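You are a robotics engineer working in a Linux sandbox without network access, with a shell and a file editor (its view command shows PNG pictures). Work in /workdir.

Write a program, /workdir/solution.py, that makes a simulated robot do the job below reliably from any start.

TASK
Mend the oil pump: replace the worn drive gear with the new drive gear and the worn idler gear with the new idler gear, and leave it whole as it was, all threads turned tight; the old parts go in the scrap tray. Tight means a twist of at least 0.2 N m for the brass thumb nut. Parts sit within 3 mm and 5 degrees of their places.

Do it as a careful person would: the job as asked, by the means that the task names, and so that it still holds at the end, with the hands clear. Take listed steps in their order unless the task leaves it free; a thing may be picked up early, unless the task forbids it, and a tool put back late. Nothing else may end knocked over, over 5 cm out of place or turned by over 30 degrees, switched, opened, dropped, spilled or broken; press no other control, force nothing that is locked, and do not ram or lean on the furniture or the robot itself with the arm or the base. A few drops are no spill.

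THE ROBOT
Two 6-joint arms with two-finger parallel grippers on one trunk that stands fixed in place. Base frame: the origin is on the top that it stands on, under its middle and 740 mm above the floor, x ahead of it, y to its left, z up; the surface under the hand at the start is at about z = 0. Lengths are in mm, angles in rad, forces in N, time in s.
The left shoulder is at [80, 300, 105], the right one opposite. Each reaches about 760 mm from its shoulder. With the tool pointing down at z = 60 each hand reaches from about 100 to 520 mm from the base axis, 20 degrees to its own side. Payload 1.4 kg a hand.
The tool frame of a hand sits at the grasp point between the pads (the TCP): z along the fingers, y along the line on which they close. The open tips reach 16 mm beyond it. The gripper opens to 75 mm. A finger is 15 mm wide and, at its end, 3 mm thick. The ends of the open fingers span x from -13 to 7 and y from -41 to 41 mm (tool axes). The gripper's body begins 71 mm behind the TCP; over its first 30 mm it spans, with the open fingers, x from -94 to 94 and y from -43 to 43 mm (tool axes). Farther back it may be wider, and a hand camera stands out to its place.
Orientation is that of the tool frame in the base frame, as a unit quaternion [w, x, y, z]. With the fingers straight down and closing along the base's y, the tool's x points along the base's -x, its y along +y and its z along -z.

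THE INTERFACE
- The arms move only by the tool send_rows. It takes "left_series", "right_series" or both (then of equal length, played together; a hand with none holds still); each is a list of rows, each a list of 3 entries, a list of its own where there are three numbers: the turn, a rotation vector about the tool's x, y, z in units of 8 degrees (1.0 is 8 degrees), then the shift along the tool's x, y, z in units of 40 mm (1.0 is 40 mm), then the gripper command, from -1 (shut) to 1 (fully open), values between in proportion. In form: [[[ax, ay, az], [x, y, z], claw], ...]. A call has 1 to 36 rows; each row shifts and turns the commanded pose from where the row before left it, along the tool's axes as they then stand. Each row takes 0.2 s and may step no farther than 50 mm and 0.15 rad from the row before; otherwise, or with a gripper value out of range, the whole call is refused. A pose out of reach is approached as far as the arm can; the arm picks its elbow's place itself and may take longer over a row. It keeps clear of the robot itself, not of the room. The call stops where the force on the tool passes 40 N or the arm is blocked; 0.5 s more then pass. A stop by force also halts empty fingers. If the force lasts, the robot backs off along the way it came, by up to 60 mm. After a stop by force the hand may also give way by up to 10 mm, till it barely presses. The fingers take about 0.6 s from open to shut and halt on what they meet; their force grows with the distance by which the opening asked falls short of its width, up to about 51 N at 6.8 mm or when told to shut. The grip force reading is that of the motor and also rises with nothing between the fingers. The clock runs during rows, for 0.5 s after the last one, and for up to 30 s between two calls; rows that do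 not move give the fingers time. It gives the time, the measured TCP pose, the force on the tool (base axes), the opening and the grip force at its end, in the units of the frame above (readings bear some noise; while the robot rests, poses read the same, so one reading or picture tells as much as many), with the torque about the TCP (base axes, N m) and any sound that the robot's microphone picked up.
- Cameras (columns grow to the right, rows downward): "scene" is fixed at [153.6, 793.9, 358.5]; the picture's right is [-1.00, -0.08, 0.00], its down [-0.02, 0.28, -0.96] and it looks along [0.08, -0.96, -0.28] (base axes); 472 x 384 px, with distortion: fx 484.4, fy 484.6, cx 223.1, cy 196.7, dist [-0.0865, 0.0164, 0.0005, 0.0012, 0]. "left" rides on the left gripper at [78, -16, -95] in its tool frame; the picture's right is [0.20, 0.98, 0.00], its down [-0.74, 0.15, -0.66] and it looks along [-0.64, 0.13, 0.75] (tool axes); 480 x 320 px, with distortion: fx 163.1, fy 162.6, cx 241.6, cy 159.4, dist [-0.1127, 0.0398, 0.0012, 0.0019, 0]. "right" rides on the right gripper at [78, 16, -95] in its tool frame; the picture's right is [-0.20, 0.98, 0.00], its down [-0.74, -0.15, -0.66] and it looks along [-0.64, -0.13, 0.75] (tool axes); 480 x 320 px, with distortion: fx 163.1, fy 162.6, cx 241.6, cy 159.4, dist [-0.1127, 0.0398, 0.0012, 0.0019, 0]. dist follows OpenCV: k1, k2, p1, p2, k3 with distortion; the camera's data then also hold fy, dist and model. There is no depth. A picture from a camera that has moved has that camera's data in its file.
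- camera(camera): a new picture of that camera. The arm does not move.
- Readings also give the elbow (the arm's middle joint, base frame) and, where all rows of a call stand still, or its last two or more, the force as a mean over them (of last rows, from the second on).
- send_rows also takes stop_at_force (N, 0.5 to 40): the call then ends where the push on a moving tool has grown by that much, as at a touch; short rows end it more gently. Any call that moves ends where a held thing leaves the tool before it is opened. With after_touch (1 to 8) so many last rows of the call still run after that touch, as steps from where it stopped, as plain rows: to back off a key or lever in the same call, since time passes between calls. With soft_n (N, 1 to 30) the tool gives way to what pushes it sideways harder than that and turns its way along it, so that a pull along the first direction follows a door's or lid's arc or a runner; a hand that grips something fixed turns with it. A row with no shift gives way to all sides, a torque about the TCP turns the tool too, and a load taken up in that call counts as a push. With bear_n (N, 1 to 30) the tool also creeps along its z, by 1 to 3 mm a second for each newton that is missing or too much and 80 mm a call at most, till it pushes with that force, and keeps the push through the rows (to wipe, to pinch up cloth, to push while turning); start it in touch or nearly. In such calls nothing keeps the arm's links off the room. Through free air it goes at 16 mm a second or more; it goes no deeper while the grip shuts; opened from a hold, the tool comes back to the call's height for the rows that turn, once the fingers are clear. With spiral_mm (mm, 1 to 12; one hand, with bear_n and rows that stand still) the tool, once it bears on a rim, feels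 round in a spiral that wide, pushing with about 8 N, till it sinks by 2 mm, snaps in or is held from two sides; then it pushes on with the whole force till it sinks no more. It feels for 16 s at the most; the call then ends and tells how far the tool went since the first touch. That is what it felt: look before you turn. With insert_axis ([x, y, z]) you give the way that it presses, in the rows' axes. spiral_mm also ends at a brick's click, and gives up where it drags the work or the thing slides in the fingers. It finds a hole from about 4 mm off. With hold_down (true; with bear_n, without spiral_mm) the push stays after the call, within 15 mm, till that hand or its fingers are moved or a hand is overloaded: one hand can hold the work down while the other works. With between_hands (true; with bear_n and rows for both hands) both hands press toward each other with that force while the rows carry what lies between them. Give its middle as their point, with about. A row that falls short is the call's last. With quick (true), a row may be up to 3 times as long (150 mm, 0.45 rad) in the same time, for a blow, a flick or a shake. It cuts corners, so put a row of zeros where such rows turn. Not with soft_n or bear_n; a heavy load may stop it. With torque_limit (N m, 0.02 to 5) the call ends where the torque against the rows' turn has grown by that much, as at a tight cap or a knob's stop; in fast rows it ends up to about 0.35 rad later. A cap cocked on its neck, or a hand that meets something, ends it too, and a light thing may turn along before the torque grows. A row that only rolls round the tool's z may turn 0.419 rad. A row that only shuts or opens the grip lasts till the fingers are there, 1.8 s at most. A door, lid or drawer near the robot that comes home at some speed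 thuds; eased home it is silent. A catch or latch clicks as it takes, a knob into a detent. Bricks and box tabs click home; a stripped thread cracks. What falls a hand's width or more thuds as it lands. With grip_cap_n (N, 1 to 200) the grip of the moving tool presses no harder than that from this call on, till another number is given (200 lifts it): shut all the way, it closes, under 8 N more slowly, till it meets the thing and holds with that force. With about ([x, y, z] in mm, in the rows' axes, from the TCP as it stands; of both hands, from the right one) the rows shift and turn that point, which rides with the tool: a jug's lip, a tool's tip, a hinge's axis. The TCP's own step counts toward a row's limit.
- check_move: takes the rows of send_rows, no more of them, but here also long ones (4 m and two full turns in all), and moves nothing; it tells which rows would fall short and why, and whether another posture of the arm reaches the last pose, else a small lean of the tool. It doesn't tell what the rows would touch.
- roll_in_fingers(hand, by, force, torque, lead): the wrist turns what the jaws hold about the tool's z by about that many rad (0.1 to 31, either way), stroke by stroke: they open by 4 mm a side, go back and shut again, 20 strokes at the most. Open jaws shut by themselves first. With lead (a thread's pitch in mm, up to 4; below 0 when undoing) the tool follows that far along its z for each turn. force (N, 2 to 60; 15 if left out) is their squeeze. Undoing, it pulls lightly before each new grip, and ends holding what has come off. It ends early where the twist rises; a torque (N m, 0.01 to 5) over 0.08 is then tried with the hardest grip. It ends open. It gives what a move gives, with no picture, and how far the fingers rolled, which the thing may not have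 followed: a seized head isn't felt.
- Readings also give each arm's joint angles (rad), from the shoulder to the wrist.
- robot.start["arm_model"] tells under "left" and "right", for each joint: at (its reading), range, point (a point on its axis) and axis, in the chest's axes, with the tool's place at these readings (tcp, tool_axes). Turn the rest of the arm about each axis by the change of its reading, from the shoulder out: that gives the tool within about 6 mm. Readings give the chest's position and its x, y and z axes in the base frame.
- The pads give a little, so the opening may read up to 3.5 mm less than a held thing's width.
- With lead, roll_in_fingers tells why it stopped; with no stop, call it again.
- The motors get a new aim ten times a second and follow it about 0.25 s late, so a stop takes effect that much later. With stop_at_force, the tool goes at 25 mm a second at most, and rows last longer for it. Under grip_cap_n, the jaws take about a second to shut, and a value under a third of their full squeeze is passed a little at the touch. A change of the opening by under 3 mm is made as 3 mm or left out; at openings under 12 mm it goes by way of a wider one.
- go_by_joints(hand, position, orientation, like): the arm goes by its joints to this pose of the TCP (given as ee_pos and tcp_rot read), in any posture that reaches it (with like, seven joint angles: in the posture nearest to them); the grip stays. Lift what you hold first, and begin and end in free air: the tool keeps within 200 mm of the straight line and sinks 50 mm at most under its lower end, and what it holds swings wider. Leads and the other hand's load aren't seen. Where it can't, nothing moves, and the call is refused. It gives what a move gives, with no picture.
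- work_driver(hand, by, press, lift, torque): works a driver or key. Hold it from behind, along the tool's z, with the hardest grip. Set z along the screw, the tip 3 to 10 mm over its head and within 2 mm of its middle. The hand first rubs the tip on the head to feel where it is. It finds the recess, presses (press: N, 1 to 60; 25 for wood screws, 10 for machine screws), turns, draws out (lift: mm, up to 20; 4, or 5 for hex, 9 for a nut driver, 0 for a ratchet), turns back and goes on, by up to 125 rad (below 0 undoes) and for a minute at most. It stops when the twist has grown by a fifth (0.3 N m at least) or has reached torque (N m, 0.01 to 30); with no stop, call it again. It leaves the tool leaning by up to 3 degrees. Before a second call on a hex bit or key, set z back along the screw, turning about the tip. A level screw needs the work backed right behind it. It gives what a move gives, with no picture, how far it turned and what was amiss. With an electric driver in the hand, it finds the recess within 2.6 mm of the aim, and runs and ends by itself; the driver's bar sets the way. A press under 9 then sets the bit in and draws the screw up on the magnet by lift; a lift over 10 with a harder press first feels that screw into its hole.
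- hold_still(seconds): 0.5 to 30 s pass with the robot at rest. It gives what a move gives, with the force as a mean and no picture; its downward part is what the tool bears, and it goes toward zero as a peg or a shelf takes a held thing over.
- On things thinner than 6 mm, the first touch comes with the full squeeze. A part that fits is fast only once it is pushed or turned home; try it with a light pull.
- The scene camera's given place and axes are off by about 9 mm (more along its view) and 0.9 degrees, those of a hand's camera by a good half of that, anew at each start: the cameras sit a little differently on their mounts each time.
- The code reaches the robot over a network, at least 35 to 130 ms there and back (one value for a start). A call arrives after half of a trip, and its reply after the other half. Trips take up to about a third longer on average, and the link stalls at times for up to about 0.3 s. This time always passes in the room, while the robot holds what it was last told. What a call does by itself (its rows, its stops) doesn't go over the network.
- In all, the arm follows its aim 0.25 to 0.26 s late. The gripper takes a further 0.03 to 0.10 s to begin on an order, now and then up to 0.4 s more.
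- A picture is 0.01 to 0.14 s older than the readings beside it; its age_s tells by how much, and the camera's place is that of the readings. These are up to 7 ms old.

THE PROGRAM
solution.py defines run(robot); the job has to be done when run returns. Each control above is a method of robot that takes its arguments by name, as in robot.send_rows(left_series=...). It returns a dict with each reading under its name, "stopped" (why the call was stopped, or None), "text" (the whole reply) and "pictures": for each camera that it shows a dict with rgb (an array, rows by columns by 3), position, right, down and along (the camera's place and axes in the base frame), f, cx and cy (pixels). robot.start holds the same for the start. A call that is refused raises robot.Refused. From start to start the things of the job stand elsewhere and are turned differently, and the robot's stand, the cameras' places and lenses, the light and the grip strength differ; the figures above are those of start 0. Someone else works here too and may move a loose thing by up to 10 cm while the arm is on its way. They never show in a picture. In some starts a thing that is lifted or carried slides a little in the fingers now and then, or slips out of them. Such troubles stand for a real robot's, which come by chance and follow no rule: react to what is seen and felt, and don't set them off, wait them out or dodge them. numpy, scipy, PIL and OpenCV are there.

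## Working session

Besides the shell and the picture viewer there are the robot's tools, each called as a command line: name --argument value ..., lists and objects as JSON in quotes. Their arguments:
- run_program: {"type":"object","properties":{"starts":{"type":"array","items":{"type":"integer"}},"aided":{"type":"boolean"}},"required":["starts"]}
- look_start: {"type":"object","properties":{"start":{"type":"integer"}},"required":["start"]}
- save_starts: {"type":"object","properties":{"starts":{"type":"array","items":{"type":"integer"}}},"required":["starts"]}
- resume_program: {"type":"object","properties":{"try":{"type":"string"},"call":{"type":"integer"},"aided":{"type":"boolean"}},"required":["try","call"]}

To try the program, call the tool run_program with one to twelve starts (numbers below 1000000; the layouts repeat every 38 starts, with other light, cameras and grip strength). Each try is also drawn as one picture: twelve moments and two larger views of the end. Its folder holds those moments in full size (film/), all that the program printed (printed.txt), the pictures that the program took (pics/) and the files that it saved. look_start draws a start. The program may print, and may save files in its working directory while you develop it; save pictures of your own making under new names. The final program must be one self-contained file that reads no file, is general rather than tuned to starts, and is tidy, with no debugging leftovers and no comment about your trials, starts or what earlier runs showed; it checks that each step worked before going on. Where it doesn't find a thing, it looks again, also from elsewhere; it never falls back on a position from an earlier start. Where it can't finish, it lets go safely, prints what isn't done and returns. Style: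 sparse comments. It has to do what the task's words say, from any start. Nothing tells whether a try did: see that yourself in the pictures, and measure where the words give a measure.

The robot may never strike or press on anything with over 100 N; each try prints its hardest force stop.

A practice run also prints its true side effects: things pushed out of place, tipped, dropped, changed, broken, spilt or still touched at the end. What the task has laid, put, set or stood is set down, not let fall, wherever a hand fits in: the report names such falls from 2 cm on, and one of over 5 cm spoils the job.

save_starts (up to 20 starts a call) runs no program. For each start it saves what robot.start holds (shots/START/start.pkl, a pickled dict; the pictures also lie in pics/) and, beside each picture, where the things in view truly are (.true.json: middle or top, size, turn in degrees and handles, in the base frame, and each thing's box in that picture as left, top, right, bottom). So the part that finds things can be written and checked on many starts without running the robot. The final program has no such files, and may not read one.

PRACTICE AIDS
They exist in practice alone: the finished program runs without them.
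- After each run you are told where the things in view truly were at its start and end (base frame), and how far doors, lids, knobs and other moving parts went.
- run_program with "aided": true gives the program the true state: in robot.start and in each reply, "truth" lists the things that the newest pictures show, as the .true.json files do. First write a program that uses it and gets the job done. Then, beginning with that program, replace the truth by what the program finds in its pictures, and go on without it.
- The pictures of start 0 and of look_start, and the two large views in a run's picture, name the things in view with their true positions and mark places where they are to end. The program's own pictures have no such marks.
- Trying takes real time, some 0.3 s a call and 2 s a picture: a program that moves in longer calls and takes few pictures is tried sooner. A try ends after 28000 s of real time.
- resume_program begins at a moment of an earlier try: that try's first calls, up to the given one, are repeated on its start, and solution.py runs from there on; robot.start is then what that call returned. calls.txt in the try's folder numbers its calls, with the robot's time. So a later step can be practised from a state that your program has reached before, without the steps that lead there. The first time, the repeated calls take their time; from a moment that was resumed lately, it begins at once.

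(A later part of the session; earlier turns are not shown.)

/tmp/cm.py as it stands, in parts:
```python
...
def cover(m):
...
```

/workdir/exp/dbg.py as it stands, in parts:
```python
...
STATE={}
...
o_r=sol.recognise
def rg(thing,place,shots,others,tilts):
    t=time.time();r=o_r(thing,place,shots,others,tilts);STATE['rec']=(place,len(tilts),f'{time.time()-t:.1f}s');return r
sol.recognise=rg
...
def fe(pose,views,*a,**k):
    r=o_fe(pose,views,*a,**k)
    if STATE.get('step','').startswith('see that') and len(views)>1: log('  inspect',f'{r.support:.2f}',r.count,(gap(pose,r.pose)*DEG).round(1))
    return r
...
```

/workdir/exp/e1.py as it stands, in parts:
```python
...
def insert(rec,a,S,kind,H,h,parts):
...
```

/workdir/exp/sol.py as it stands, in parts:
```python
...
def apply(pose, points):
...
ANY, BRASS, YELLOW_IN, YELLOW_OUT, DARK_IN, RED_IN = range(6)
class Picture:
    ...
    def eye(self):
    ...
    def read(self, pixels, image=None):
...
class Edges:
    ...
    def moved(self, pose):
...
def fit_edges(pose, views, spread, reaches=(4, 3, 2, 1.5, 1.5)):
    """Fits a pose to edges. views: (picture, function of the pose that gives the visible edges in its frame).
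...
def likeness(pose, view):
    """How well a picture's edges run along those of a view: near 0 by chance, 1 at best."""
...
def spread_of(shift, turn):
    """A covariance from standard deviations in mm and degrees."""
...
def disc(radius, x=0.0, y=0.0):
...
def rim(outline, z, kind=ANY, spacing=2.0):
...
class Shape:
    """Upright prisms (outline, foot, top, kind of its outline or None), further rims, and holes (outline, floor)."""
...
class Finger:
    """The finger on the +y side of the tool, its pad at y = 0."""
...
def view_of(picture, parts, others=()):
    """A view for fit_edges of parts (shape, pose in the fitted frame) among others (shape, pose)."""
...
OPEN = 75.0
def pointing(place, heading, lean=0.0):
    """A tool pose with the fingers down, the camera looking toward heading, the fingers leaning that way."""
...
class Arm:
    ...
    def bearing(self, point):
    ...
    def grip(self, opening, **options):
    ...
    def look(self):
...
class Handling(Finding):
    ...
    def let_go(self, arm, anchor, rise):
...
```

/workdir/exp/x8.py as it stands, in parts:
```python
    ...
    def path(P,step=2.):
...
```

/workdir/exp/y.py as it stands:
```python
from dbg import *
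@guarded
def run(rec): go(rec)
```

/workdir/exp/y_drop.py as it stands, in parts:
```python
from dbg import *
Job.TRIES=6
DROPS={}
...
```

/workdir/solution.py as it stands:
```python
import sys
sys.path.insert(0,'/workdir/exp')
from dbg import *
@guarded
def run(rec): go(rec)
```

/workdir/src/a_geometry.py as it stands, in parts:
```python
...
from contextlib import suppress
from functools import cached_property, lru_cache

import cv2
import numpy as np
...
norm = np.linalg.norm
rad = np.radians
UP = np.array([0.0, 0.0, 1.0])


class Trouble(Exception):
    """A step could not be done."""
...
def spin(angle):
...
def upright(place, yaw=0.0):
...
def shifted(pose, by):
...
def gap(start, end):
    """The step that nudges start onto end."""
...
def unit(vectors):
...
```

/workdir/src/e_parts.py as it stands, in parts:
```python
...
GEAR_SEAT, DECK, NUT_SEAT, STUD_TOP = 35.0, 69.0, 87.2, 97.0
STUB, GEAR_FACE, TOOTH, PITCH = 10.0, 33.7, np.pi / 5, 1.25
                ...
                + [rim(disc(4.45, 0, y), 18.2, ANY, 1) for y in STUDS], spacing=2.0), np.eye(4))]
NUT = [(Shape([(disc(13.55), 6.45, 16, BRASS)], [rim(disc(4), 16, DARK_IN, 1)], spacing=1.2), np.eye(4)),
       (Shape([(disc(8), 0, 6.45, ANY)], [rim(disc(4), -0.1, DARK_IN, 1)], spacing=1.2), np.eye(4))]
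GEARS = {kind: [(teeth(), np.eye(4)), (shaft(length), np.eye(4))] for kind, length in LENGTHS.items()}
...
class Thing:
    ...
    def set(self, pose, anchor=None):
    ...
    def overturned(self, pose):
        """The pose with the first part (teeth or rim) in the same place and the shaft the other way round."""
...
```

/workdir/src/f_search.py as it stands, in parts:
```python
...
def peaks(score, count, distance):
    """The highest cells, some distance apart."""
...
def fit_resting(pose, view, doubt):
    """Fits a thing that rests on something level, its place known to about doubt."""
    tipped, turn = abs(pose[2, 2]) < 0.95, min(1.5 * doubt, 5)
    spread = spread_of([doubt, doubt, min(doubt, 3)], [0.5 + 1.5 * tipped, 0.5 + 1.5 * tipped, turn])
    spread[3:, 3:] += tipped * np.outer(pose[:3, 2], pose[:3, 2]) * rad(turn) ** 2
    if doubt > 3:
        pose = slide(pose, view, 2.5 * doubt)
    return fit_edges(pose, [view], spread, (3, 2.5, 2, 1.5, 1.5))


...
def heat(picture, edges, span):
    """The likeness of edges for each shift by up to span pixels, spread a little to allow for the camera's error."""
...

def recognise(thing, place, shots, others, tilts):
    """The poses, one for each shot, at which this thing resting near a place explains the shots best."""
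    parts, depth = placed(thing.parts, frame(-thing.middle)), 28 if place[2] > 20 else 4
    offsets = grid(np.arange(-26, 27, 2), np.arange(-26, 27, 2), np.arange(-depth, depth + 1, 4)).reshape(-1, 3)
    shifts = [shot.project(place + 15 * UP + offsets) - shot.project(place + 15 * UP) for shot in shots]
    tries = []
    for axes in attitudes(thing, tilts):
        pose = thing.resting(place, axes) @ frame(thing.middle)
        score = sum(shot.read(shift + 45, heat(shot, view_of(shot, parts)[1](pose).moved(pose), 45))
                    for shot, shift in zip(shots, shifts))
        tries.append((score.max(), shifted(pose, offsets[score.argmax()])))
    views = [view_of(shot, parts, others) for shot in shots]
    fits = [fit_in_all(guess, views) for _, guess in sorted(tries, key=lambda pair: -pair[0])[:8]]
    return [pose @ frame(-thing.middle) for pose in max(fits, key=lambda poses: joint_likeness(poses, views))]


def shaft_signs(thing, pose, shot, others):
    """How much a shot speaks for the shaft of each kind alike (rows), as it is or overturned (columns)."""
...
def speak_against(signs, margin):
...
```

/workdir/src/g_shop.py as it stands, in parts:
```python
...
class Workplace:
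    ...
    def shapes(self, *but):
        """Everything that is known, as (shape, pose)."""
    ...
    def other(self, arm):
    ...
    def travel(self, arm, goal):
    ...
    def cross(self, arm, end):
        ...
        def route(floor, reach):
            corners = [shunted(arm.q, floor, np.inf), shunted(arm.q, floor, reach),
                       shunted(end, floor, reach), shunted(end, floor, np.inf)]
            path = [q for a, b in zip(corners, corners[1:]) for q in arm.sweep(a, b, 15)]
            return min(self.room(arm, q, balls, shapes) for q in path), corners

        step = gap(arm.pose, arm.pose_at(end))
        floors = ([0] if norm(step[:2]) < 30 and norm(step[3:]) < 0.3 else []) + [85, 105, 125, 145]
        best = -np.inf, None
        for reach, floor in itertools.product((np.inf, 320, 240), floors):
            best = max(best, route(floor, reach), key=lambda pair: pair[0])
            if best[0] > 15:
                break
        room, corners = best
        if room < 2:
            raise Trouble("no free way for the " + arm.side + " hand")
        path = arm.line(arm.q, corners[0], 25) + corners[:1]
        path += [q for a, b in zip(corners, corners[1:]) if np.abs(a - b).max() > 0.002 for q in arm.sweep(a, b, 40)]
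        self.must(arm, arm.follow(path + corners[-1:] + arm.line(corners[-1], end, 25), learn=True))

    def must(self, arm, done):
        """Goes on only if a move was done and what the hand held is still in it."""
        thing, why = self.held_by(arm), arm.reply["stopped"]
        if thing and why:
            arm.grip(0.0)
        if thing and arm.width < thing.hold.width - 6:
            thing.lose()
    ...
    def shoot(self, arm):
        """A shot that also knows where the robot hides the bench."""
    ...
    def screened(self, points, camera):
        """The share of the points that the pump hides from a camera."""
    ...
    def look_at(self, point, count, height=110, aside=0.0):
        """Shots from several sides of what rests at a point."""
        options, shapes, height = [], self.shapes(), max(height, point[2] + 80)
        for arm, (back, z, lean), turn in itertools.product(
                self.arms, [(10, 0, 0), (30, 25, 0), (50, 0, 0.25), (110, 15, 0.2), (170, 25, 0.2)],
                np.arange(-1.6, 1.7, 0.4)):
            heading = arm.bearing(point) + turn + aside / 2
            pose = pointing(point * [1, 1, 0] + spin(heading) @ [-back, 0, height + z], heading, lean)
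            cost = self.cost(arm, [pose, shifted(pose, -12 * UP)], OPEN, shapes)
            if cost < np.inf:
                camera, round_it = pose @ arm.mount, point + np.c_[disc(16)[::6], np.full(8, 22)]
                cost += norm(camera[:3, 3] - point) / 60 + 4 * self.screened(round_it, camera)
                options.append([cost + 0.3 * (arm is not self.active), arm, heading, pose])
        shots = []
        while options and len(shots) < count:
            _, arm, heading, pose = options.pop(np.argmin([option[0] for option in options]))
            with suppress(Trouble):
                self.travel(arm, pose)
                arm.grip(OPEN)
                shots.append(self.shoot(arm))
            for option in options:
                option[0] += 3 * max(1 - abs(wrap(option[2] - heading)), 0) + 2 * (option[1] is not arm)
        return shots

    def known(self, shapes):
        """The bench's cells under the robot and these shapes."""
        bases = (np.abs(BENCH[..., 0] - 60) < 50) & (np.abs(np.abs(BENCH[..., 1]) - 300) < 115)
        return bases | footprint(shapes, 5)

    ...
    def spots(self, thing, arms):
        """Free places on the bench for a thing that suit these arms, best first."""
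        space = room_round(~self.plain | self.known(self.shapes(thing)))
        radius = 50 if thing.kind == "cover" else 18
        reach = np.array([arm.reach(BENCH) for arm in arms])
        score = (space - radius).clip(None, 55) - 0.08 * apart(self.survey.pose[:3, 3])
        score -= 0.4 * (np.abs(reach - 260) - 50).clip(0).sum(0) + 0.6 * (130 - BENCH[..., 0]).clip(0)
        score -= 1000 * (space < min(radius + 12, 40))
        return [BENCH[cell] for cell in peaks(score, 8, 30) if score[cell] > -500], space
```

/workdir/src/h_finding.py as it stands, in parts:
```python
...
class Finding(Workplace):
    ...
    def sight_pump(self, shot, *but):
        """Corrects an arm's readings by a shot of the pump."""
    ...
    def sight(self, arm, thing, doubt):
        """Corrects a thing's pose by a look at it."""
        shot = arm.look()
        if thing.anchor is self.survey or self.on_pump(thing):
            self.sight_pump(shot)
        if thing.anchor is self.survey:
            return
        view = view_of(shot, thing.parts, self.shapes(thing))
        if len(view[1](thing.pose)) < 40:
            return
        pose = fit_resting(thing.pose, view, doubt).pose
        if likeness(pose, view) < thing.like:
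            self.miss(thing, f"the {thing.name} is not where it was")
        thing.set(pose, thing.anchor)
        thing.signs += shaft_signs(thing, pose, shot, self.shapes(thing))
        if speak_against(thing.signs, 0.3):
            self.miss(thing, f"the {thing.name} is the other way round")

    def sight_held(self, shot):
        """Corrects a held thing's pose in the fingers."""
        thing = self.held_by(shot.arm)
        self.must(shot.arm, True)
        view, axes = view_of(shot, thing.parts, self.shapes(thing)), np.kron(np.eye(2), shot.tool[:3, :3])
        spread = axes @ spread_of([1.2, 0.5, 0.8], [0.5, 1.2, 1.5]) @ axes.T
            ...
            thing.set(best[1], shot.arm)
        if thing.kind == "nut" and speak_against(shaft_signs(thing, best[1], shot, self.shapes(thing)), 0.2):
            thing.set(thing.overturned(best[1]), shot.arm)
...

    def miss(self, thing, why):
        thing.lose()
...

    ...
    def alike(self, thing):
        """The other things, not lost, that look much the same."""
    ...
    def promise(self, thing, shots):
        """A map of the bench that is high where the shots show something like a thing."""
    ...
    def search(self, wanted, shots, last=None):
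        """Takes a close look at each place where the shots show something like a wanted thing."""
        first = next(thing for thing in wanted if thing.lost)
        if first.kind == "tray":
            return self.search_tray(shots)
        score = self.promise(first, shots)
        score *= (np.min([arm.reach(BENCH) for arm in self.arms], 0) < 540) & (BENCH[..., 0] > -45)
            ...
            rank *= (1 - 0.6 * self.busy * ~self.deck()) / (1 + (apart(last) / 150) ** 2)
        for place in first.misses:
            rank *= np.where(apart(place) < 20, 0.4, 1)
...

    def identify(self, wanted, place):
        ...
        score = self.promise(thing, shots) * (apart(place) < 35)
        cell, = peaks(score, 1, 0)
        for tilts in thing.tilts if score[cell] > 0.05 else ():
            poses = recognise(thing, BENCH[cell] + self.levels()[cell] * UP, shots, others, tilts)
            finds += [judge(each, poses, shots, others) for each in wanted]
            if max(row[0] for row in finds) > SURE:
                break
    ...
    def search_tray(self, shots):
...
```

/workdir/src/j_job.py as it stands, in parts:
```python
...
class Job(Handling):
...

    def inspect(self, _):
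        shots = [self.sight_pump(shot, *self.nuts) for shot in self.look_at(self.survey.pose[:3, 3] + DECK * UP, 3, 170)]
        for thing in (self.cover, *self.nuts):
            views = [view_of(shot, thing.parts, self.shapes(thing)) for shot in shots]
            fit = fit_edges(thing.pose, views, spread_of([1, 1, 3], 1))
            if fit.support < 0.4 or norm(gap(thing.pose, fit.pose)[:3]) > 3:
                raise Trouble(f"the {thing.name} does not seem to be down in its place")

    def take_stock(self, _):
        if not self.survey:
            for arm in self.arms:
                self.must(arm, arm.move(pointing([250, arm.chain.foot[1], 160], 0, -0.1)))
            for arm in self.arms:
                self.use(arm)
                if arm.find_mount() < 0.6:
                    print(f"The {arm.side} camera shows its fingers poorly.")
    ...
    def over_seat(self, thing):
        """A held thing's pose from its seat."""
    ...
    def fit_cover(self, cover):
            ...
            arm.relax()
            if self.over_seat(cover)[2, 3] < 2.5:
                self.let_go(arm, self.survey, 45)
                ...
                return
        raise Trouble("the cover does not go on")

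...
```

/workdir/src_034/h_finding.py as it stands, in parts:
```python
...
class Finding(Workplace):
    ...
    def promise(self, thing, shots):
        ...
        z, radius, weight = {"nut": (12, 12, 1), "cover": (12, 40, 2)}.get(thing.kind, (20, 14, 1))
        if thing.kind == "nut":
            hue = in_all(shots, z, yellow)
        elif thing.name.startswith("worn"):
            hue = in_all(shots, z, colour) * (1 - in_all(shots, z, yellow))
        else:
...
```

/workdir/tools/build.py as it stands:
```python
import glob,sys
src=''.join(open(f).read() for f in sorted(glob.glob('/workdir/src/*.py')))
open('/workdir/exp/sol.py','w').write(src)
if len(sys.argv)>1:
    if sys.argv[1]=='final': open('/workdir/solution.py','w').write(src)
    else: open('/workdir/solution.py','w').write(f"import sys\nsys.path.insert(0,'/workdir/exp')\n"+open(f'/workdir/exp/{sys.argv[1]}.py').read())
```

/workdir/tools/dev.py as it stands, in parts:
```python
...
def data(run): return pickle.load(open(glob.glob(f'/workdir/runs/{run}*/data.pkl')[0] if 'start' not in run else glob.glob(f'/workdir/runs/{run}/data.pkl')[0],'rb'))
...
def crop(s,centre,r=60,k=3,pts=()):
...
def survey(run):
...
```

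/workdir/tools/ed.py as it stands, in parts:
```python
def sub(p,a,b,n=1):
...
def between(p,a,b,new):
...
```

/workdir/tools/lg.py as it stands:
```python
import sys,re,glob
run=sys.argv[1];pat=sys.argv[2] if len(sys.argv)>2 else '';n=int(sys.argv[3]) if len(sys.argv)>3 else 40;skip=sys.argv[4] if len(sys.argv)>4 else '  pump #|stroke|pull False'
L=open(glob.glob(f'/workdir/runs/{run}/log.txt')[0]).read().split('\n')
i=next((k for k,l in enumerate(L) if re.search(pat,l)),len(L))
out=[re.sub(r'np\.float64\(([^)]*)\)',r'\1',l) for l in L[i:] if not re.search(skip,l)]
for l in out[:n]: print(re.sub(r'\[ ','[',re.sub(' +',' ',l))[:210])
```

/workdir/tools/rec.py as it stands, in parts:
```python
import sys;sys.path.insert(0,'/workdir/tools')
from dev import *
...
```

```bash
cd /workdir && cat > /tmp/e.py <<'E'
import sys;sys.path.insert(0,'/workdir/tools')
from ed import *
sub('src/e_parts.py','''NUT = [(Shape([(disc(13.55), 6.45, 16, BRASS)], [rim(disc(4), 16, DARK_IN, 1)], spacing=1.2), np.eye(4)),
       (Shape([(disc(8), 0, 6.45, ANY)], [rim(disc(4), -0.1, DARK_IN, 1)], spacing=1.2), np.eye(4))]''','''NUT = [(Shape([(disc(13.55), 6.45, 16, BRASS)], [rim(disc(4), z, DARK_IN, 1) for z in (-0.1, 16)], spacing=1.2),
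        np.eye(4)), (Shape([(disc(8), 0, 6.45, ANY)], spacing=1.2), np.eye(4))]''')
between('src/h_finding.py','        pose = fit_resting(thing.pose, view, doubt).pose','    def sight_held','''        best = -np.inf, None
        for turn in np.arange(3 if thing.kind in GEARS else 1) * TOOTH / 3:
            if best[0] < thing.like + 0.15:
                pose = fit_resting(thing.pose @ upright([0, 0, 0], turn), view, doubt).pose
                best = max(best, (likeness(pose, view), pose), key=first)
        if best[0] < thing.like:
            self.miss(thing, f"the {thing.name} is not where it was")
        thing.set(best[1], thing.anchor)
        self.check_way_up(thing, shot)

    def check_way_up(self, thing, shot):
        thing.signs += shaft_signs(thing, thing.pose, shot, self.shapes(thing))
        if speak_against(thing.signs, 0.25):
            thing.set(thing.overturned(thing.pose), thing.anchor)
            thing.signs = thing.signs[:, ::-1]
            raise Trouble(f"the {thing.name} is the other way round")

''')
between('src/h_finding.py','        if thing.kind == "nut" and speak_against','    def miss','''        if thing.kind == "nut":
            self.check_way_up(thing, shot)

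''')
for f in ('a_geometry','b_vision','c_shapes','d_arm','e_parts','f_search','g_shop','h_finding','i_handling','j_job'):
    p=f'/workdir/src/{f}.py';s=open(p).read();s=s.replace('key=lambda pair: pair[0]','key=first');open(p,'w').write(s)
sub('src/a_geometry.py','''from functools import cached_property, lru_cache
''','''from functools import cached_property, lru_cache
from operator import itemgetter
''')
sub('src/a_geometry.py','''rad = np.radians
''','''rad = np.radians
first = itemgetter(0)
''')
sub('src/f_search.py','''    tipped, turn = abs(pose[2, 2]) < 0.95,''','''    tipped, turn = abs(pose[2, 2]) < 0.997,''')
sub('src/f_search.py','''def recognise(thing, place, shots, others, tilts):
    """The poses, one for each shot, at which this thing resting near a place explains the shots best."""''','''def recognise(thing, place, shots, others, tilts, rivals):
    """The poses, one for each shot, at which a thing resting near a place, clear of rivals, explains the shots best."""''')
sub('src/f_search.py','''    tries = []
    for axes in attitudes''','''    odds = -0.004 * norm(offsets[:, :2], axis=1) - sum(norm((place + offsets - at)[:, :2], axis=1) < 22 for at in rivals)
    tries = []
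    for axes in attitudes''')
sub('src/f_search.py','''        score = sum(shot.read(shift + 45, heat(shot, view_of(shot, parts)[1](pose).moved(pose), 45))
                    for shot, shift in zip(shots, shifts))''','''        score = odds + sum(shot.read(shift + 45, heat(shot, view_of(shot, parts)[1](pose).moved(pose), 45))
                           for shot, shift in zip(shots, shifts))''')
sub('src/h_finding.py','''        cell, = peaks(score, 1, 0)
''','''        cell, = peaks(score, 1, 0)
        rivals = [other.place for other in self.alike(thing) if other.anchor is not self.survey]
''')
sub('src/h_finding.py','''shots, others, tilts)
''','''shots, others, tilts, rivals)
''')
sub('exp/dbg.py','''def rg(thing,place,shots,others,tilts):
    t=time.time();r=o_r(thing,place,shots,others,tilts)''','''def rg(thing,place,shots,others,tilts,*a):
    t=time.time();r=o_r(thing,place,shots,others,tilts,*a)''')
between('src/g_shop.py','        for arm, (back, z, lean), turn in','    def known','''        stands = [(-70, 0, -0.1), (-30, 0, 0), (10, 0, 0), (30, 25, 0), (50, 0, 0.25), (110, 15, 0.2), (170, 25, 0.2)]
        for arm, (back, z, lean), turn in itertools.product(self.arms, stands, np.arange(-1.6, 1.7, 0.4)):
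            heading = arm.bearing(point) + turn + aside / 2
            pose = pointing(point * [1, 1, 0] + spin(heading) @ [-back, 0, height + z], heading, lean)
            cost = self.cost(arm, [pose, shifted(pose, -12 * UP)], OPEN, shapes)
            if cost < np.inf:
                camera, round_it = pose @ arm.mount, point + np.c_[disc(16)[::6], np.full(8, 22)]
                sight = camera[:3, 3] - point
                cost += norm(sight) / 60 + 4 * self.screened(round_it, camera) + 6 * max(unit(sight)[2] - 0.8, 0)
                options.append([cost + 0.3 * (arm is not self.active), arm, unit(sight), pose])
        shots = []
        while options and len(shots) < count:
            _, arm, sight, pose = options.pop(np.argmin([option[0] for option in options]))
            with suppress(Trouble):
                self.travel(arm, pose)
                arm.grip(OPEN)
                shots.append(self.shoot(arm))
            for option in options:
                option[0] += 3 * max(1 - norm(option[2] - sight) / 0.6, 0) + 2 * (option[1] is not arm)
        return shots

''')
sub('src/h_finding.py','''        first = next(thing for thing in wanted if thing.lost)
        if first.kind == "tray":
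            return self.search_tray(shots)
        score = self.promise(first, shots)''','''        sought = next(thing for thing in wanted if thing.lost)
        if len(shots) < 2:
            return
        if sought is self.tray:
            return self.search_tray(shots)
        score = self.promise(sought, shots)''')
sub('src/h_finding.py','first.misses','sought.misses',0)
sub('src/g_shop.py','''(space - radius).clip(None, 55) - 0.08 * apart''','''(space - radius).clip(None, 45) - 0.13 * apart''')
between('src/j_job.py','            if self.over_seat(cover)[2, 3] < 2.5:','        raise Trouble("the cover does not go on")','''            if self.over_seat(cover)[2, 3] < 8:  # the fingertips may reach the housing first
                self.let_go(arm, self.survey, 45)
                cover.local = cover.seat.copy()
                return self.check_down([cover], [arm.look()])
''')
between('src/j_job.py','    def inspect','    def take_stock','''    def inspect(self, _):
        self.check_down([self.cover, *self.nuts], self.look_at(self.survey.pose[:3, 3] + DECK * UP, 3, 170))

    def check_down(self, things, shots):
        """Goes on only if the shots show these things down in their places in the pump."""
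        for shot in shots:
            self.sight_pump(shot, *things)
        for thing in things:
            fit = fit_edges(thing.pose, [view_of(shot, thing.parts, self.shapes(thing)) for shot in shots],
                            spread_of([1, 1, 3], 1.5))
            if fit.support < 0.4 or norm(gap(self.survey.pose @ thing.seat, fit.pose)[:3]) > 2.5:
                thing.set(fit.pose, self.survey)
                raise Trouble(f"the {thing.name} is not down in its place")

''')
sub('exp/dbg.py','''if STATE.get('step','').startswith('see that') and len(views)>1: log''','''if sys._getframe(1).f_code.co_name=='check_down': log''')
E
python3 /tmp/e.py; grep -n "\bfirst\b" src/*.py | grep -v "key=first" | cut -c1-140
```

```text
src/a_geometry.py:19:first = itemgetter(0)
src/a_geometry.py:99:def beads(start, end, first, last):
src/a_geometry.py:100:    """Balls (centre, radius) along a line, their radius going from first to last."""
src/a_geometry.py:101:    count = int(norm(np.subtract(end, start)) / (0.35 * (first + last))) + 2
src/a_geometry.py:102:    return np.linspace([*start, first], [*end, last], count)
src/b_vision.py:162:    spread is the covariance of the first guess.
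src/d_arm.py:168:        for first in range(0, len(rows), 36):
src/d_arm.py:169:            self.note(self.robot.send_rows(**{self.side + "_series": rows[first:first + 36]}, **options))
src/d_arm.py:286:        self.first = {arm: 3 + 18 * i for i, arm in enumerate(arms)}
src/d_arm.py:297:        for arm, i in self.first.items():
src/d_arm.py:304:        local = np.arange(12, 18) + self.first[arm]
src/d_arm.py:316:        slopes, i = np.zeros((6, len(self.state))), self.first[shot.arm]
src/e_parts.py:63:# like: the least likeness at which it counts as seen; tilts: those at which it is looked for, first and then;
src/e_parts.py:114:        """The pose with the first part (teeth or rim) in the same place and the shaft the other way round."""
src/f_search.py:36:    """Poses at which a pattern (a function of x and y in its own frame) fits a map of the bench, best first."""
src/g_shop.py:182:        """Free places on the bench for a thing that suit these arms, best first."""
src/h_finding.py:69:        """Looks for lost things: round where the first was last seen, if anywhere, then all over the bench."""
src/i_handling.py:38:        """The ways (cost, grasp) to take a thing at a pose, best first."""
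src/i_handling.py:124:        for first, stage, arms in plans:
src/i_handling.py:134:            grasp = self.choose(thing, first, thing.holds[-1 if stage else 0], lambda arm, held: placing(arm, held)[0]
src/j_job.py:115:        """Whether a thing is out of the pump. If it has come to lie on the pump, it is first moved away."""
src/j_job.py:363:            if self.over_seat(cover)[2, 3] < 8:  # the fingertips may reach the housing first
```

```bash
cd /workdir && sed -i 's/key=first/key=by_score/; s/^first = itemgetter/by_score = itemgetter/' src/*.py && cp exp/y_drop.py exp/y.py && sed -i 's/^Job.TRIES=6/Job.TRIES=7/' exp/y.py && python3 tools/build.py y && python3 -c "import sys;sys.path.insert(0,'exp');import dbg"
```

```text
(no output)
```

run_program --starts '[6,9,18,21]' --aided true

```text
start 6: the program ran to its end; ended at 984 s after 444 calls; force stops 0; side effects: pump worn drive was dropped, not set down; picture: runs/038_start6/film.png
truly, at the start (base frame, mm): new drive gear middle [214.0, 126.0, 34.0], turned -66.0 degrees; new idler gear middle [303.0, 17.0, 25.0], turned 162.0 degrees; pump cover middle [320.0, -150.0, 79.0], turned -90.0 degrees; brass thumb nut middle [320.0, -88.0, 95.0], turned -90.0 degrees; brass thumb nut middle [320.0, -212.0, 95.0], turned -90.0 degrees; worn drive gear middle [320.0, -134.0, 69.0], turned -90.0 degrees; scrap tray top [286.0, -469.0, 4.0], turned -113.0 degrees; leaflet middle [587.0, -204.0, 133.0], turned -111.0 degrees; scrap tray middle [286.0, -469.0, 15.0], turned -113.0 degrees; exhaust valve box middle [60.0, -550.0, 14.0], turned -96.0 degrees
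truly, at the end (base frame, mm): 
Trying to unscrew a thumb nut: the thumb nut slipped out
Trying to unscrew a thumb nut: the thumb nut slipped out
Trying to take the cover off: the cover slipped out
Trying to take the cover off: cannot reach the cover
Trying to scrap the worn drive gear: the worn drive gear slipped out
Trying to scrap the worn drive gear: cannot reach the worn drive gear
Trying to scrap the worn drive gear: cannot reach the worn drive gear
Trying to scrap the worn drive gear: the worn drive gear needs another grasp
Trying to scrap the worn drive gear: the worn drive gear needs another grasp
Trying to scrap the worn drive gear: cannot reach the worn drive gear
Trying to scrap the worn drive gear: cannot reach the worn drive gear
Not done: scrap the worn drive gear; scrap the worn idler gear; fit the new drive gear; fit the new idler gear; put the cover on; screw a thumb nut tight; screw a thumb nut tight; see that the pump is whole
sim 983.5 calls 444 pics 119 cpu 145

start 9: the program ran to its end; ended at 1436 s after 749 calls; force stops 0; side effects: none; picture: runs/038_start9/film.png
truly, at the start (base frame, mm): new drive gear middle [262.0, 120.0, 34.0], turned -112.0 degrees; new idler gear middle [387.0, 12.0, 25.0], turned -4.0 degrees; pump cover middle [320.0, -100.0, 79.0], turned -90.0 degrees; brass thumb nut middle [320.0, -38.0, 95.0], turned -90.0 degrees; brass thumb nut middle [320.0, -162.0, 95.0], turned -90.0 degrees; worn drive gear middle [320.0, -84.0, 69.0], turned -90.0 degrees; scrap tray top [243.0, -336.0, 4.0], turned -83.0 degrees; scrap tray middle [243.0, -336.0, 15.0], turned -83.0 degrees; leaflet middle [578.0, -108.0, 133.0], turned -76.0 degrees; exhaust valve box middle [60.0, -500.0, 14.0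], turned -96.0 degrees
truly, at the end (base frame, mm): new drive gear middle [320.0, -84.0, 69.0], turned -126.0 degrees; new idler gear middle [360.0, 73.0, 19.0], turned 80.0 degrees; pump cover middle [454.0, -137.0, 9.0], turned -101.0 degrees; brass thumb nut middle [204.0, -97.0, 8.0], turned -3.0 degrees; brass thumb nut middle [192.0, -12.0, 8.0], turned 127.0 degrees; worn drive gear middle [226.0, -310.0, 38.0], turned 73.0 degrees; worn idler gear middle [270.0, -366.0, 29.0], turned -68.0 degrees; scrap tray top [243.0, -336.0, 4.0], turned -83.0 degrees; scrap tray middle [243.0, -336.0, 15.0], turned -83.0 degrees; exhaust valve box middle [60.0, -500.0, 14.0], turned -96.0 degrees
Trying to unscrew a thumb nut: the thumb nut slipped out
Trying to take the cover off: the cover slipped out
Trying to scrap the worn drive gear: the worn drive gear slipped out
Trying to fit the new idler gear: the new idler gear slipped out
Trying to fit the new idler gear: cannot bring the fingers round the new idler gear
Trying to fit the new idler gear: cannot bring the fingers round the new idler gear
Trying to fit the new idler gear: cannot bring the fingers round the new idler gear
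Trying to fit the new idler gear: cannot bring the fingers round the new idler gear
Trying to fit the new idler gear: cannot bring the fingers round the new idler gear
Trying to fit the new idler gear: cannot bring the fingers round the new idler gear
Not done: fit the new idler gear; put the cover on; screw a thumb nut tight; screw a thumb nut tight; see that the pump is whole
sim 1436.3 calls 749 pics 157 cpu 205

start 18: the program ran to its end; ended at 1700 s after 802 calls; force stops 0; side effects: pump worn drive was dropped, not set down; picture: runs/038_start18/film.png
truly, at the start (base frame, mm): new drive gear middle [357.0, 137.0, 34.0], turned 42.0 degrees; new idler gear middle [138.0, 143.0, 25.0], turned -23.0 degrees; pump cover middle [220.0, -50.0, 79.0], turned -90.0 degrees; brass thumb nut middle [220.0, 12.0, 95.0], turned -90.0 degrees; brass thumb nut middle [220.0, -112.0, 95.0], turned -90.0 degrees; worn drive gear middle [220.0, -34.0, 69.0], turned -90.0 degrees; scrap tray top [244.0, -373.0, 4.0], turned -112.0 degrees; leaflet middle [545.0, -166.0, 133.0], turned -76.0 degrees; scrap tray middle [244.0, -373.0, 15.0], turned -112.0 degrees
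truly, at the end (base frame, mm): new drive gear middle [357.0, 137.0, 34.0], turned 42.0 degrees; new idler gear middle [138.0, 143.0, 25.0], turned -23.0 degrees; pump cover middle [339.0, -218.0, 9.0], turned 170.0 degrees; brass thumb nut middle [393.0, -83.0, 14.0], turned -158.0 degrees; worn drive gear middle [501.0, 59.0, 19.0], turned 152.0 degrees; worn idler gear middle [220.0, -66.0, 60.0], turned -72.0 degrees; scrap tray top [244.0, -373.0, 4.0], turned -112.0 degrees; scrap tray middle [244.0, -373.0, 15.0], turned -112.0 degrees; exhaust valve box middle [-40.0, -450.0, 14.0], turned -96.0 degrees
Trying to unscrew a thumb nut: the thumb nut slipped out
Trying to unscrew a thumb nut: the thumb nut slipped out
Trying to scrap the worn drive gear: the worn drive gear slipped out
Trying to scrap the worn drive gear: cannot reach the worn drive gear
Trying to scrap the worn drive gear: cannot reach the worn drive gear
Trying to scrap the worn drive gear: cannot reach the worn drive gear
Trying to scrap the worn drive gear: cannot reach the worn drive gear
Trying to scrap the worn drive gear: cannot reach the worn drive gear
Trying to scrap the worn drive gear: cannot reach the worn drive gear
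Not done: scrap the worn drive gear; scrap the worn idler gear; fit the new drive gear; fit the new idler gear; put the cover on; screw a thumb nut tight; screw a thumb nut tight; see that the pump is whole
sim 1699.9 calls 802 pics 243 cpu 233

start 21: the program ran to its end; ended at 1945 s after 828 calls; force stops 0; side effects: none; picture: runs/038_start21/film.png
truly, at the start (base frame, mm): new drive gear middle [248.0, 349.0, 34.0], turned -2.0 degrees; new idler gear middle [113.0, 29.0, 25.0], turned -53.0 degrees; pump cover middle [220.0, 0.0, 79.0], turned -90.0 degrees; brass thumb nut middle [220.0, 62.0, 95.0], turned -90.0 degrees; brass thumb nut middle [220.0, -62.0, 95.0], turned -90.0 degrees; worn drive gear middle [220.0, 16.0, 69.0], turned -90.0 degrees; scrap tray top [217.0, -215.0, 4.0], turned -59.0 degrees; leaflet middle [545.0, 118.0, 133.0], turned -79.0 degrees; scrap tray middle [217.0, -215.0, 15.0], turned -59.0 degrees
truly, at the end (base frame, mm): 
Trying to unscrew a thumb nut: the thumb nut slipped out
Trying to unscrew a thumb nut: the thumb nut slipped out
Trying to take the cover off: the cover slipped out
Trying to scrap the worn drive gear: the worn drive gear slipped out
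Trying to scrap the worn drive gear: cannot reach the worn drive gear
Trying to scrap the worn drive gear: cannot reach the worn drive gear
Trying to scrap the worn drive gear: cannot reach the worn drive gear
Trying to scrap the worn drive gear: cannot reach the worn drive gear
Trying to scrap the worn drive gear: cannot reach the worn drive gear
Trying to scrap the worn drive gear: cannot reach the worn drive gear
Not done: scrap the worn drive gear; scrap the worn idler gear; fit the new drive gear; fit the new idler gear; put the cover on; screw a thumb nut tight; screw a thumb nut tight; see that the pump is whole
sim 1944.9 calls 828 pics 246 cpu 247
```

```bash
cd /workdir; for s in 6 18 21; do echo "== $s"; python3 tools/lg.py 038_start$s "DROP worn" 16 "  pump #|stroke|pull False|choose .* None| held #|judge.*spare -" | cut -c1-170; done; echo == 9;  python3 tools/lg.py 038_start9 "DROP new idler" 20 "  pump #|stroke|pull False|choose .* None| held #|judge.*spare -" | cut -c1-220
```

```text
== 6
[331 698] DROP worn drive gear [366.4 -176.7 147.7 -6.8 -3.3 -0.7]
[331 698] PRINT Trying to scrap the worn drive gear: the worn drive gear slipped out
[339 711] search_pump #88 worn drive gear lost 0.11 T[320.0, -134.0] z35.0 y-90.0 t0
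[360 755] judge #95 worn drive gear [444. -172. 0.] 12 9.8s spare 0.21 [0.54 0.55 0.46] [437. -170. 16.] tilt 90 [0.85 -0.66 0.11 -0.24]
[360 755] FOUND [('worn drive gear', array([437., -170., 16.]), 90, 'NoneType', 'T[450.0, -156.0] z-2.0 y-22.0 t90')]
[360 755] PRINT Trying to scrap the worn drive gear: cannot reach the worn drive gear
[383 812] judge #102 worn drive gear [444. -172. 0.] 12 10.7s spare 0.18 [0.52 0.53 0.42] [439. -168. 15.] tilt 90 [0.71 -0.7 -0.04 -0.36]
[383 812] FOUND [('worn drive gear', array([439., -168., 15.]), 90, 'NoneType', 'T[450.0, -156.0] z-2.0 y-22.0 t90')]
[383 812] PRINT Trying to scrap the worn drive gear: cannot reach the worn drive gear
[406 868] judge #109 worn drive gear [444. -172. 0.] 12 8.6s spare 0.18 [0.54 0.53 0.41] [439. -168. 14.] tilt 89 [0.81 -0.62 -0. -0.21]
[406 868] FOUND [('worn drive gear', array([439., -168., 14.]), 89, 'NoneType', 'T[450.0, -156.0] z-2.0 y-22.0 t90')]
[406 868] choose worn drive gear ('left', 3.14, 0.8, (45.7, 11.0, 27.0)) 0.7s
[410 892] sight #110 worn drive gear 0.56 [435.6 -192.9 16.1 22. 52.9 93.3] d [4.7 -4.3 2.7] T[450.0, -156.0] z-2.0 y-22.0 t90
[410 892] PRINT Trying to scrap the worn drive gear: the worn drive gear needs another grasp
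[412 896] choose worn drive gear ('right', 3.14, 0.0, (22.0, 37.0, 53.0)) 3.7s
[416 914] sight #111 worn drive gear 0.53 [429.4 -190.6 15.8 22.8 52.6 93.4] d [-6.2 2.3 -0.3] T[450.0, -156.0] z-2.0 y-22.0 t90
== 18
[266 542] DROP worn drive gear [268.2 30.9 144.8 -8. -12.7 1.8]
[266 542] PRINT Trying to scrap the worn drive gear: the worn drive gear slipped out
[274 552] search_pump #65 worn drive gear lost 0.13 T[501.0, 59.0] z-7.0 y152.0 t90
[310 624] STOP right [193. -305. 109.5 0.3 2.1 109.8] [1.1 -1.4 0.5] [-0.04, -0.07, 0.0] right hand out of reach, approached as far as the arm can: row 4 (row 4: the arm 
[315 636] STOP right [192.7 -268.9 110.4 0.5 -8.5 -102.7] [-0.7 0.9 0.8] [0.05, -0.05, 0.02] right hand out of reach, approached as far as the arm can: row 9 (row 9: the 
[370 752] STOP right [168. -377.5 109.5 1.4 1.6 77.5] [0.1 0.3 -0.4] [-0.04, -0.03, -0.05] right hand out of reach, approached as far as the arm can: row 4 (row 4: the ar
[375 764] STOP right [189.5 -344.6 109.7 -4.6 -8.5 -133.8] [-0.1 0.8 0.6] [0.02, -0.08, 0.01] right hand out of reach, approached as far as the arm can: row 10 (row 10: t
[393 807] search_pump #104 worn drive gear lost 0.10 T[501.0, 59.0] z-7.0 y152.0 t90
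[475 967] search_pump #134 worn drive gear lost 0.12 T[501.0, 59.0] z-7.0 y152.0 t90
[594 1254] search_pump #176 worn drive gear lost 0.12 T[501.0, 59.0] z-7.0 y152.0 t90
[621 1306] STOP right [191.6 -327.6 110.8 0.3 0.1 -37.1] [-0.7 -1.2 0.3] [0.02, -0.05, -0.01] right hand out of reach, approached as far as the arm can: row 7 (row 7: the
[684 1437] judge #207 worn drive gear [500. 76. 0.] 12 10.8s spare 0.23 [0.69 0.36 0.57] [506. 61. 15.] tilt 89 [0.59 -0.07 -0.11 -0.07]
[684 1437] FOUND [('worn drive gear', array([506., 61., 15.]), 89, 'NoneType', 'T[501.0, 59.0] z-7.0 y152.0 t90')]
[684 1437] PRINT Trying to scrap the worn drive gear: cannot reach the worn drive gear
[707 1486] judge #214 worn drive gear [500. 80. 0.] 12 10.5s spare 0.22 [0.64 0.33 0.61] [501. 61. 18.] tilt 92 [0.68 -0.12 -0.13 -0.12]
[707 1486] FOUND [('worn drive gear', array([501., 61., 18.]), 92, 'NoneType', 'T[501.0, 59.0] z-7.0 y152.0 t90')]
== 21
[305 637] DROP worn drive gear [219. 63.7 145.4 -3. -6.2 2.9]
[305 637] PRINT Trying to scrap the worn drive gear: the worn drive gear slipped out
[314 658] search_pump #76 worn drive gear lost 0.03 T[220.0, 16.0] z35.0 y-90.0 t0
[335 704] judge #83 worn drive gear [224. 28. 69.] 12 10.4s spare 0.04 [0.34 0.37 0.35] [224. 28. 73.] tilt 90 [0.52 -0.43 0.02 -0.28]
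[340 724] STOP left [129.3 -150.8 162.3 6.1 -14.8 -71.9] [-0.5 1.7 -2.1] [-0.06, 0.02, -0.03] left hand out of reach, approached as far as the arm can: row 11 (row 11: th
[356 762] FOUND [('worn drive gear', array([224., 28., 73.]), 90, 'NoneType', 'T[220.0, 16.0] z35.0 y-90.0 t0')]
[356 762] PRINT Trying to scrap the worn drive gear: cannot reach the worn drive gear
[365 781] search_pump #91 worn drive gear lost 0.09 T[220.0, 16.0] z35.0 y-90.0 t0
[386 827] judge #98 worn drive gear [224. 28. 69.] 12 10.3s spare 0.03 [0.29 0.36 0.37] [225. 29. 75.] tilt 89 [0.64 -0.55 0.01 -0.18]
[406 888] FOUND [('worn drive gear', array([225., 29., 75.]), 89, 'NoneType', 'T[220.0, 16.0] z35.0 y-90.0 t0')]
[406 888] PRINT Trying to scrap the worn drive gear: cannot reach the worn drive gear
[415 906] search_pump #106 worn drive gear lost 0.03 T[220.0, 16.0] z35.0 y-90.0 t0
[436 951] judge #113 worn drive gear [224. 28. 69.] 12 9.2s spare 0.04 [0.34 0.36 0.35] [225. 28. 74.] tilt 89 [0.54 -0.5 0.1 -0.25]
[451 1007] STOP right [197.8 -256.3 109.8 0.1 0.1 131.8] [-0.5 0. -0.5] [-0.02, -0.04, 0.04] right hand out of reach, approached as far as the arm can: row 3 (row 3: the 
[466 1035] FOUND [('worn drive gear', array([225., 28., 74.]), 89, 'NoneType', 'T[220.0, 16.0] z35.0 y-90.0 t0')]
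[466 1035] PRINT Trying to scrap the worn drive gear: cannot reach the worn drive gear
== 9
[491 968] DROP new idler gear [357.7 33.3 112.3 -3.7 -4.1 59. ]
[491 968] PRINT Trying to fit the new idler gear: the new idler gear slipped out
[515 1014] judge #126 new idler gear [348. 64. 0.] 12 9.2s spare 0.09 [0.41 0.45 0.34] [348. 69. 17.] tilt 91 [0.14 -0.3 0.23 -0.09]
[515 1014] FOUND [('new idler gear', array([348., 69., 17.]), 91, 'NoneType', 'T[360.0, 73.0] z0.0 y80.0 t90')]
[515 1014] choose new idler gear ('left', 0.0, 0.7, (45.7, 11.0, 52.0)) 11.2s
[518 1039] sight #127 new idler gear 0.41 [370.5 67.6 15.7 -56.6 9. -169.4] d [1.3 2.8 -1.5] T[360.0, 73.0] z0.0 y80.0 t90
[521 1042] sight #128 new idler gear 0.43 [370.9 67.5 15.3 -56.5 9.6 -169.4] d [0.4 -0.2 -0.3] T[360.0, 73.0] z0.0 y80.0 t90
[531 1056] sight #129 new idler gear 0.49 [370.7 67.7 13.8 -56.4 9.8 -169. ] d [-0.2 0.2 -1.5] T[360.0, 73.0] z0.0 y80.0 t90
[541 1070] sight #130 new idler gear 0.50 [370.6 67.7 13.5 -56.3 10.4 -169.5] d [-0.1 0.1 -0.3] T[360.0, 73.0] z0.0 y80.0 t90
[551 1083] sight #131 new idler gear 0.55 [370.7 67.4 13.7 -56.4 9.8 -168.9] d [0. -0.3 0.1] T[360.0, 73.0] z0.0 y80.0 t90
[551 1083] PRINT Trying to fit the new idler gear: cannot bring the fingers round the new idler gear
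[553 1087] choose new idler gear ('right', 3.14, 0.7, (45.7, 11.0, 52.0)) 10.7s
[558 1111] sight #132 new idler gear 0.31 0.26 0.30 [376.3 70.5 17.1 -56.5 9.5 -170.8] d [5.6 3. 3.4] T[360.0, 73.0] z0.0 y80.0 t90
[561 1114] sight #133 new idler gear 0.33 0.30 0.32 [374. 69.9 19.9 -56.3 10.4 -171.4] d [-2.2 -0.5 2.8] T[360.0, 73.0] z0.0 y80.0 t90
[571 1129] sight #134 new idler gear 0.41 [373.3 70. 20.9 -56.2 11. -172.8] d [-0.7 0.1 1. ] T[360.0, 73.0] z0.0 y80.0 t90
[581 1144] sight #135 new idler gear 0.41 [373.3 69.7 22. -56.2 11.3 -172.9] d [0. -0.3 1.1] T[360.0, 73.0] z0.0 y80.0 t90
[591 1160] sight #136 new idler gear 0.41 [372.6 69.9 22.1 -56.1 11.6 -172.9] d [-0.7 0.3 0.2] T[360.0, 73.0] z0.0 y80.0 t90
[591 1160] PRINT Trying to fit the new idler gear: cannot bring the fingers round the new idler gear
[593 1164] choose new idler gear ('right', 0.0, 0.8, (45.7, 11.0, 52.0)) 4.7s
[596 1177] sight #137 new idler gear 0.42 [376.9 67.8 25.6 -56.4 9.9 -170.2] d [4.3 -2.1 3.4] T[360.0, 73.0] z0.0 y80.0 t90
```

```bash
cd /workdir && cat > tools/t1.py <<'E'
from dev import *
d=data('038_start9');S=d['shots']
ims=[]
for i in (129,131,134,136,139,141):
    s=S[i];pose=[t[2] for t in s['things'] if t[0]=='new idler gear'][0]
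    g=apply(pose,45.7*UP);print(i,s['side'],'grip pt in tool',(apply(inv(s['tool']),g)-PINCH).round(1),'tips z',apply(s['tool'],Finger.TIP)[:,2].min().round(1),'floor',apply(pose,GEARS['idler'][0][0].cloud)[:,2].min().round(1),[r[s['side']+'_force'] for n,nm,k,r in d['log'] if n==s['n']-1])
    ims.append(crop(s,apply(pose,30*UP),75,3))
cv2.imwrite('/workdir/view/a.png',np.vstack([np.hstack(ims[:3]),np.hstack(ims[3:])])[...,::-1])
E
python3 tools/t1.py
```

```text
129 left grip pt in tool [5.4 1.9 2.9] tips z 10.2 floor -3.2 [[-3.6, 0.8, 10.4]]
131 left grip pt in tool [4.  0.3 2.9] tips z 8.5 floor -4.6 [[-4.6, 1.0, 11.7]]
134 right grip pt in tool [-9.2  0.7  7.7] tips z 25.0 floor 1.9 [[-2.0, -2.2, 5.5]]
136 right grip pt in tool [-8.2  0.8  7. ] tips z 24.8 floor 3.6 [[-2.3, -3.2, 4.1]]
139 right grip pt in tool [ 2.8 -2.1  1.8] tips z 18.0 floor 6.8 [[-1.5, -1.8, 3.9]]
141 right grip pt in tool [ 4.  -1.   0.9] tips z 17.8 floor 5.8 [[-0.7, 1.3, 4.9]]
```

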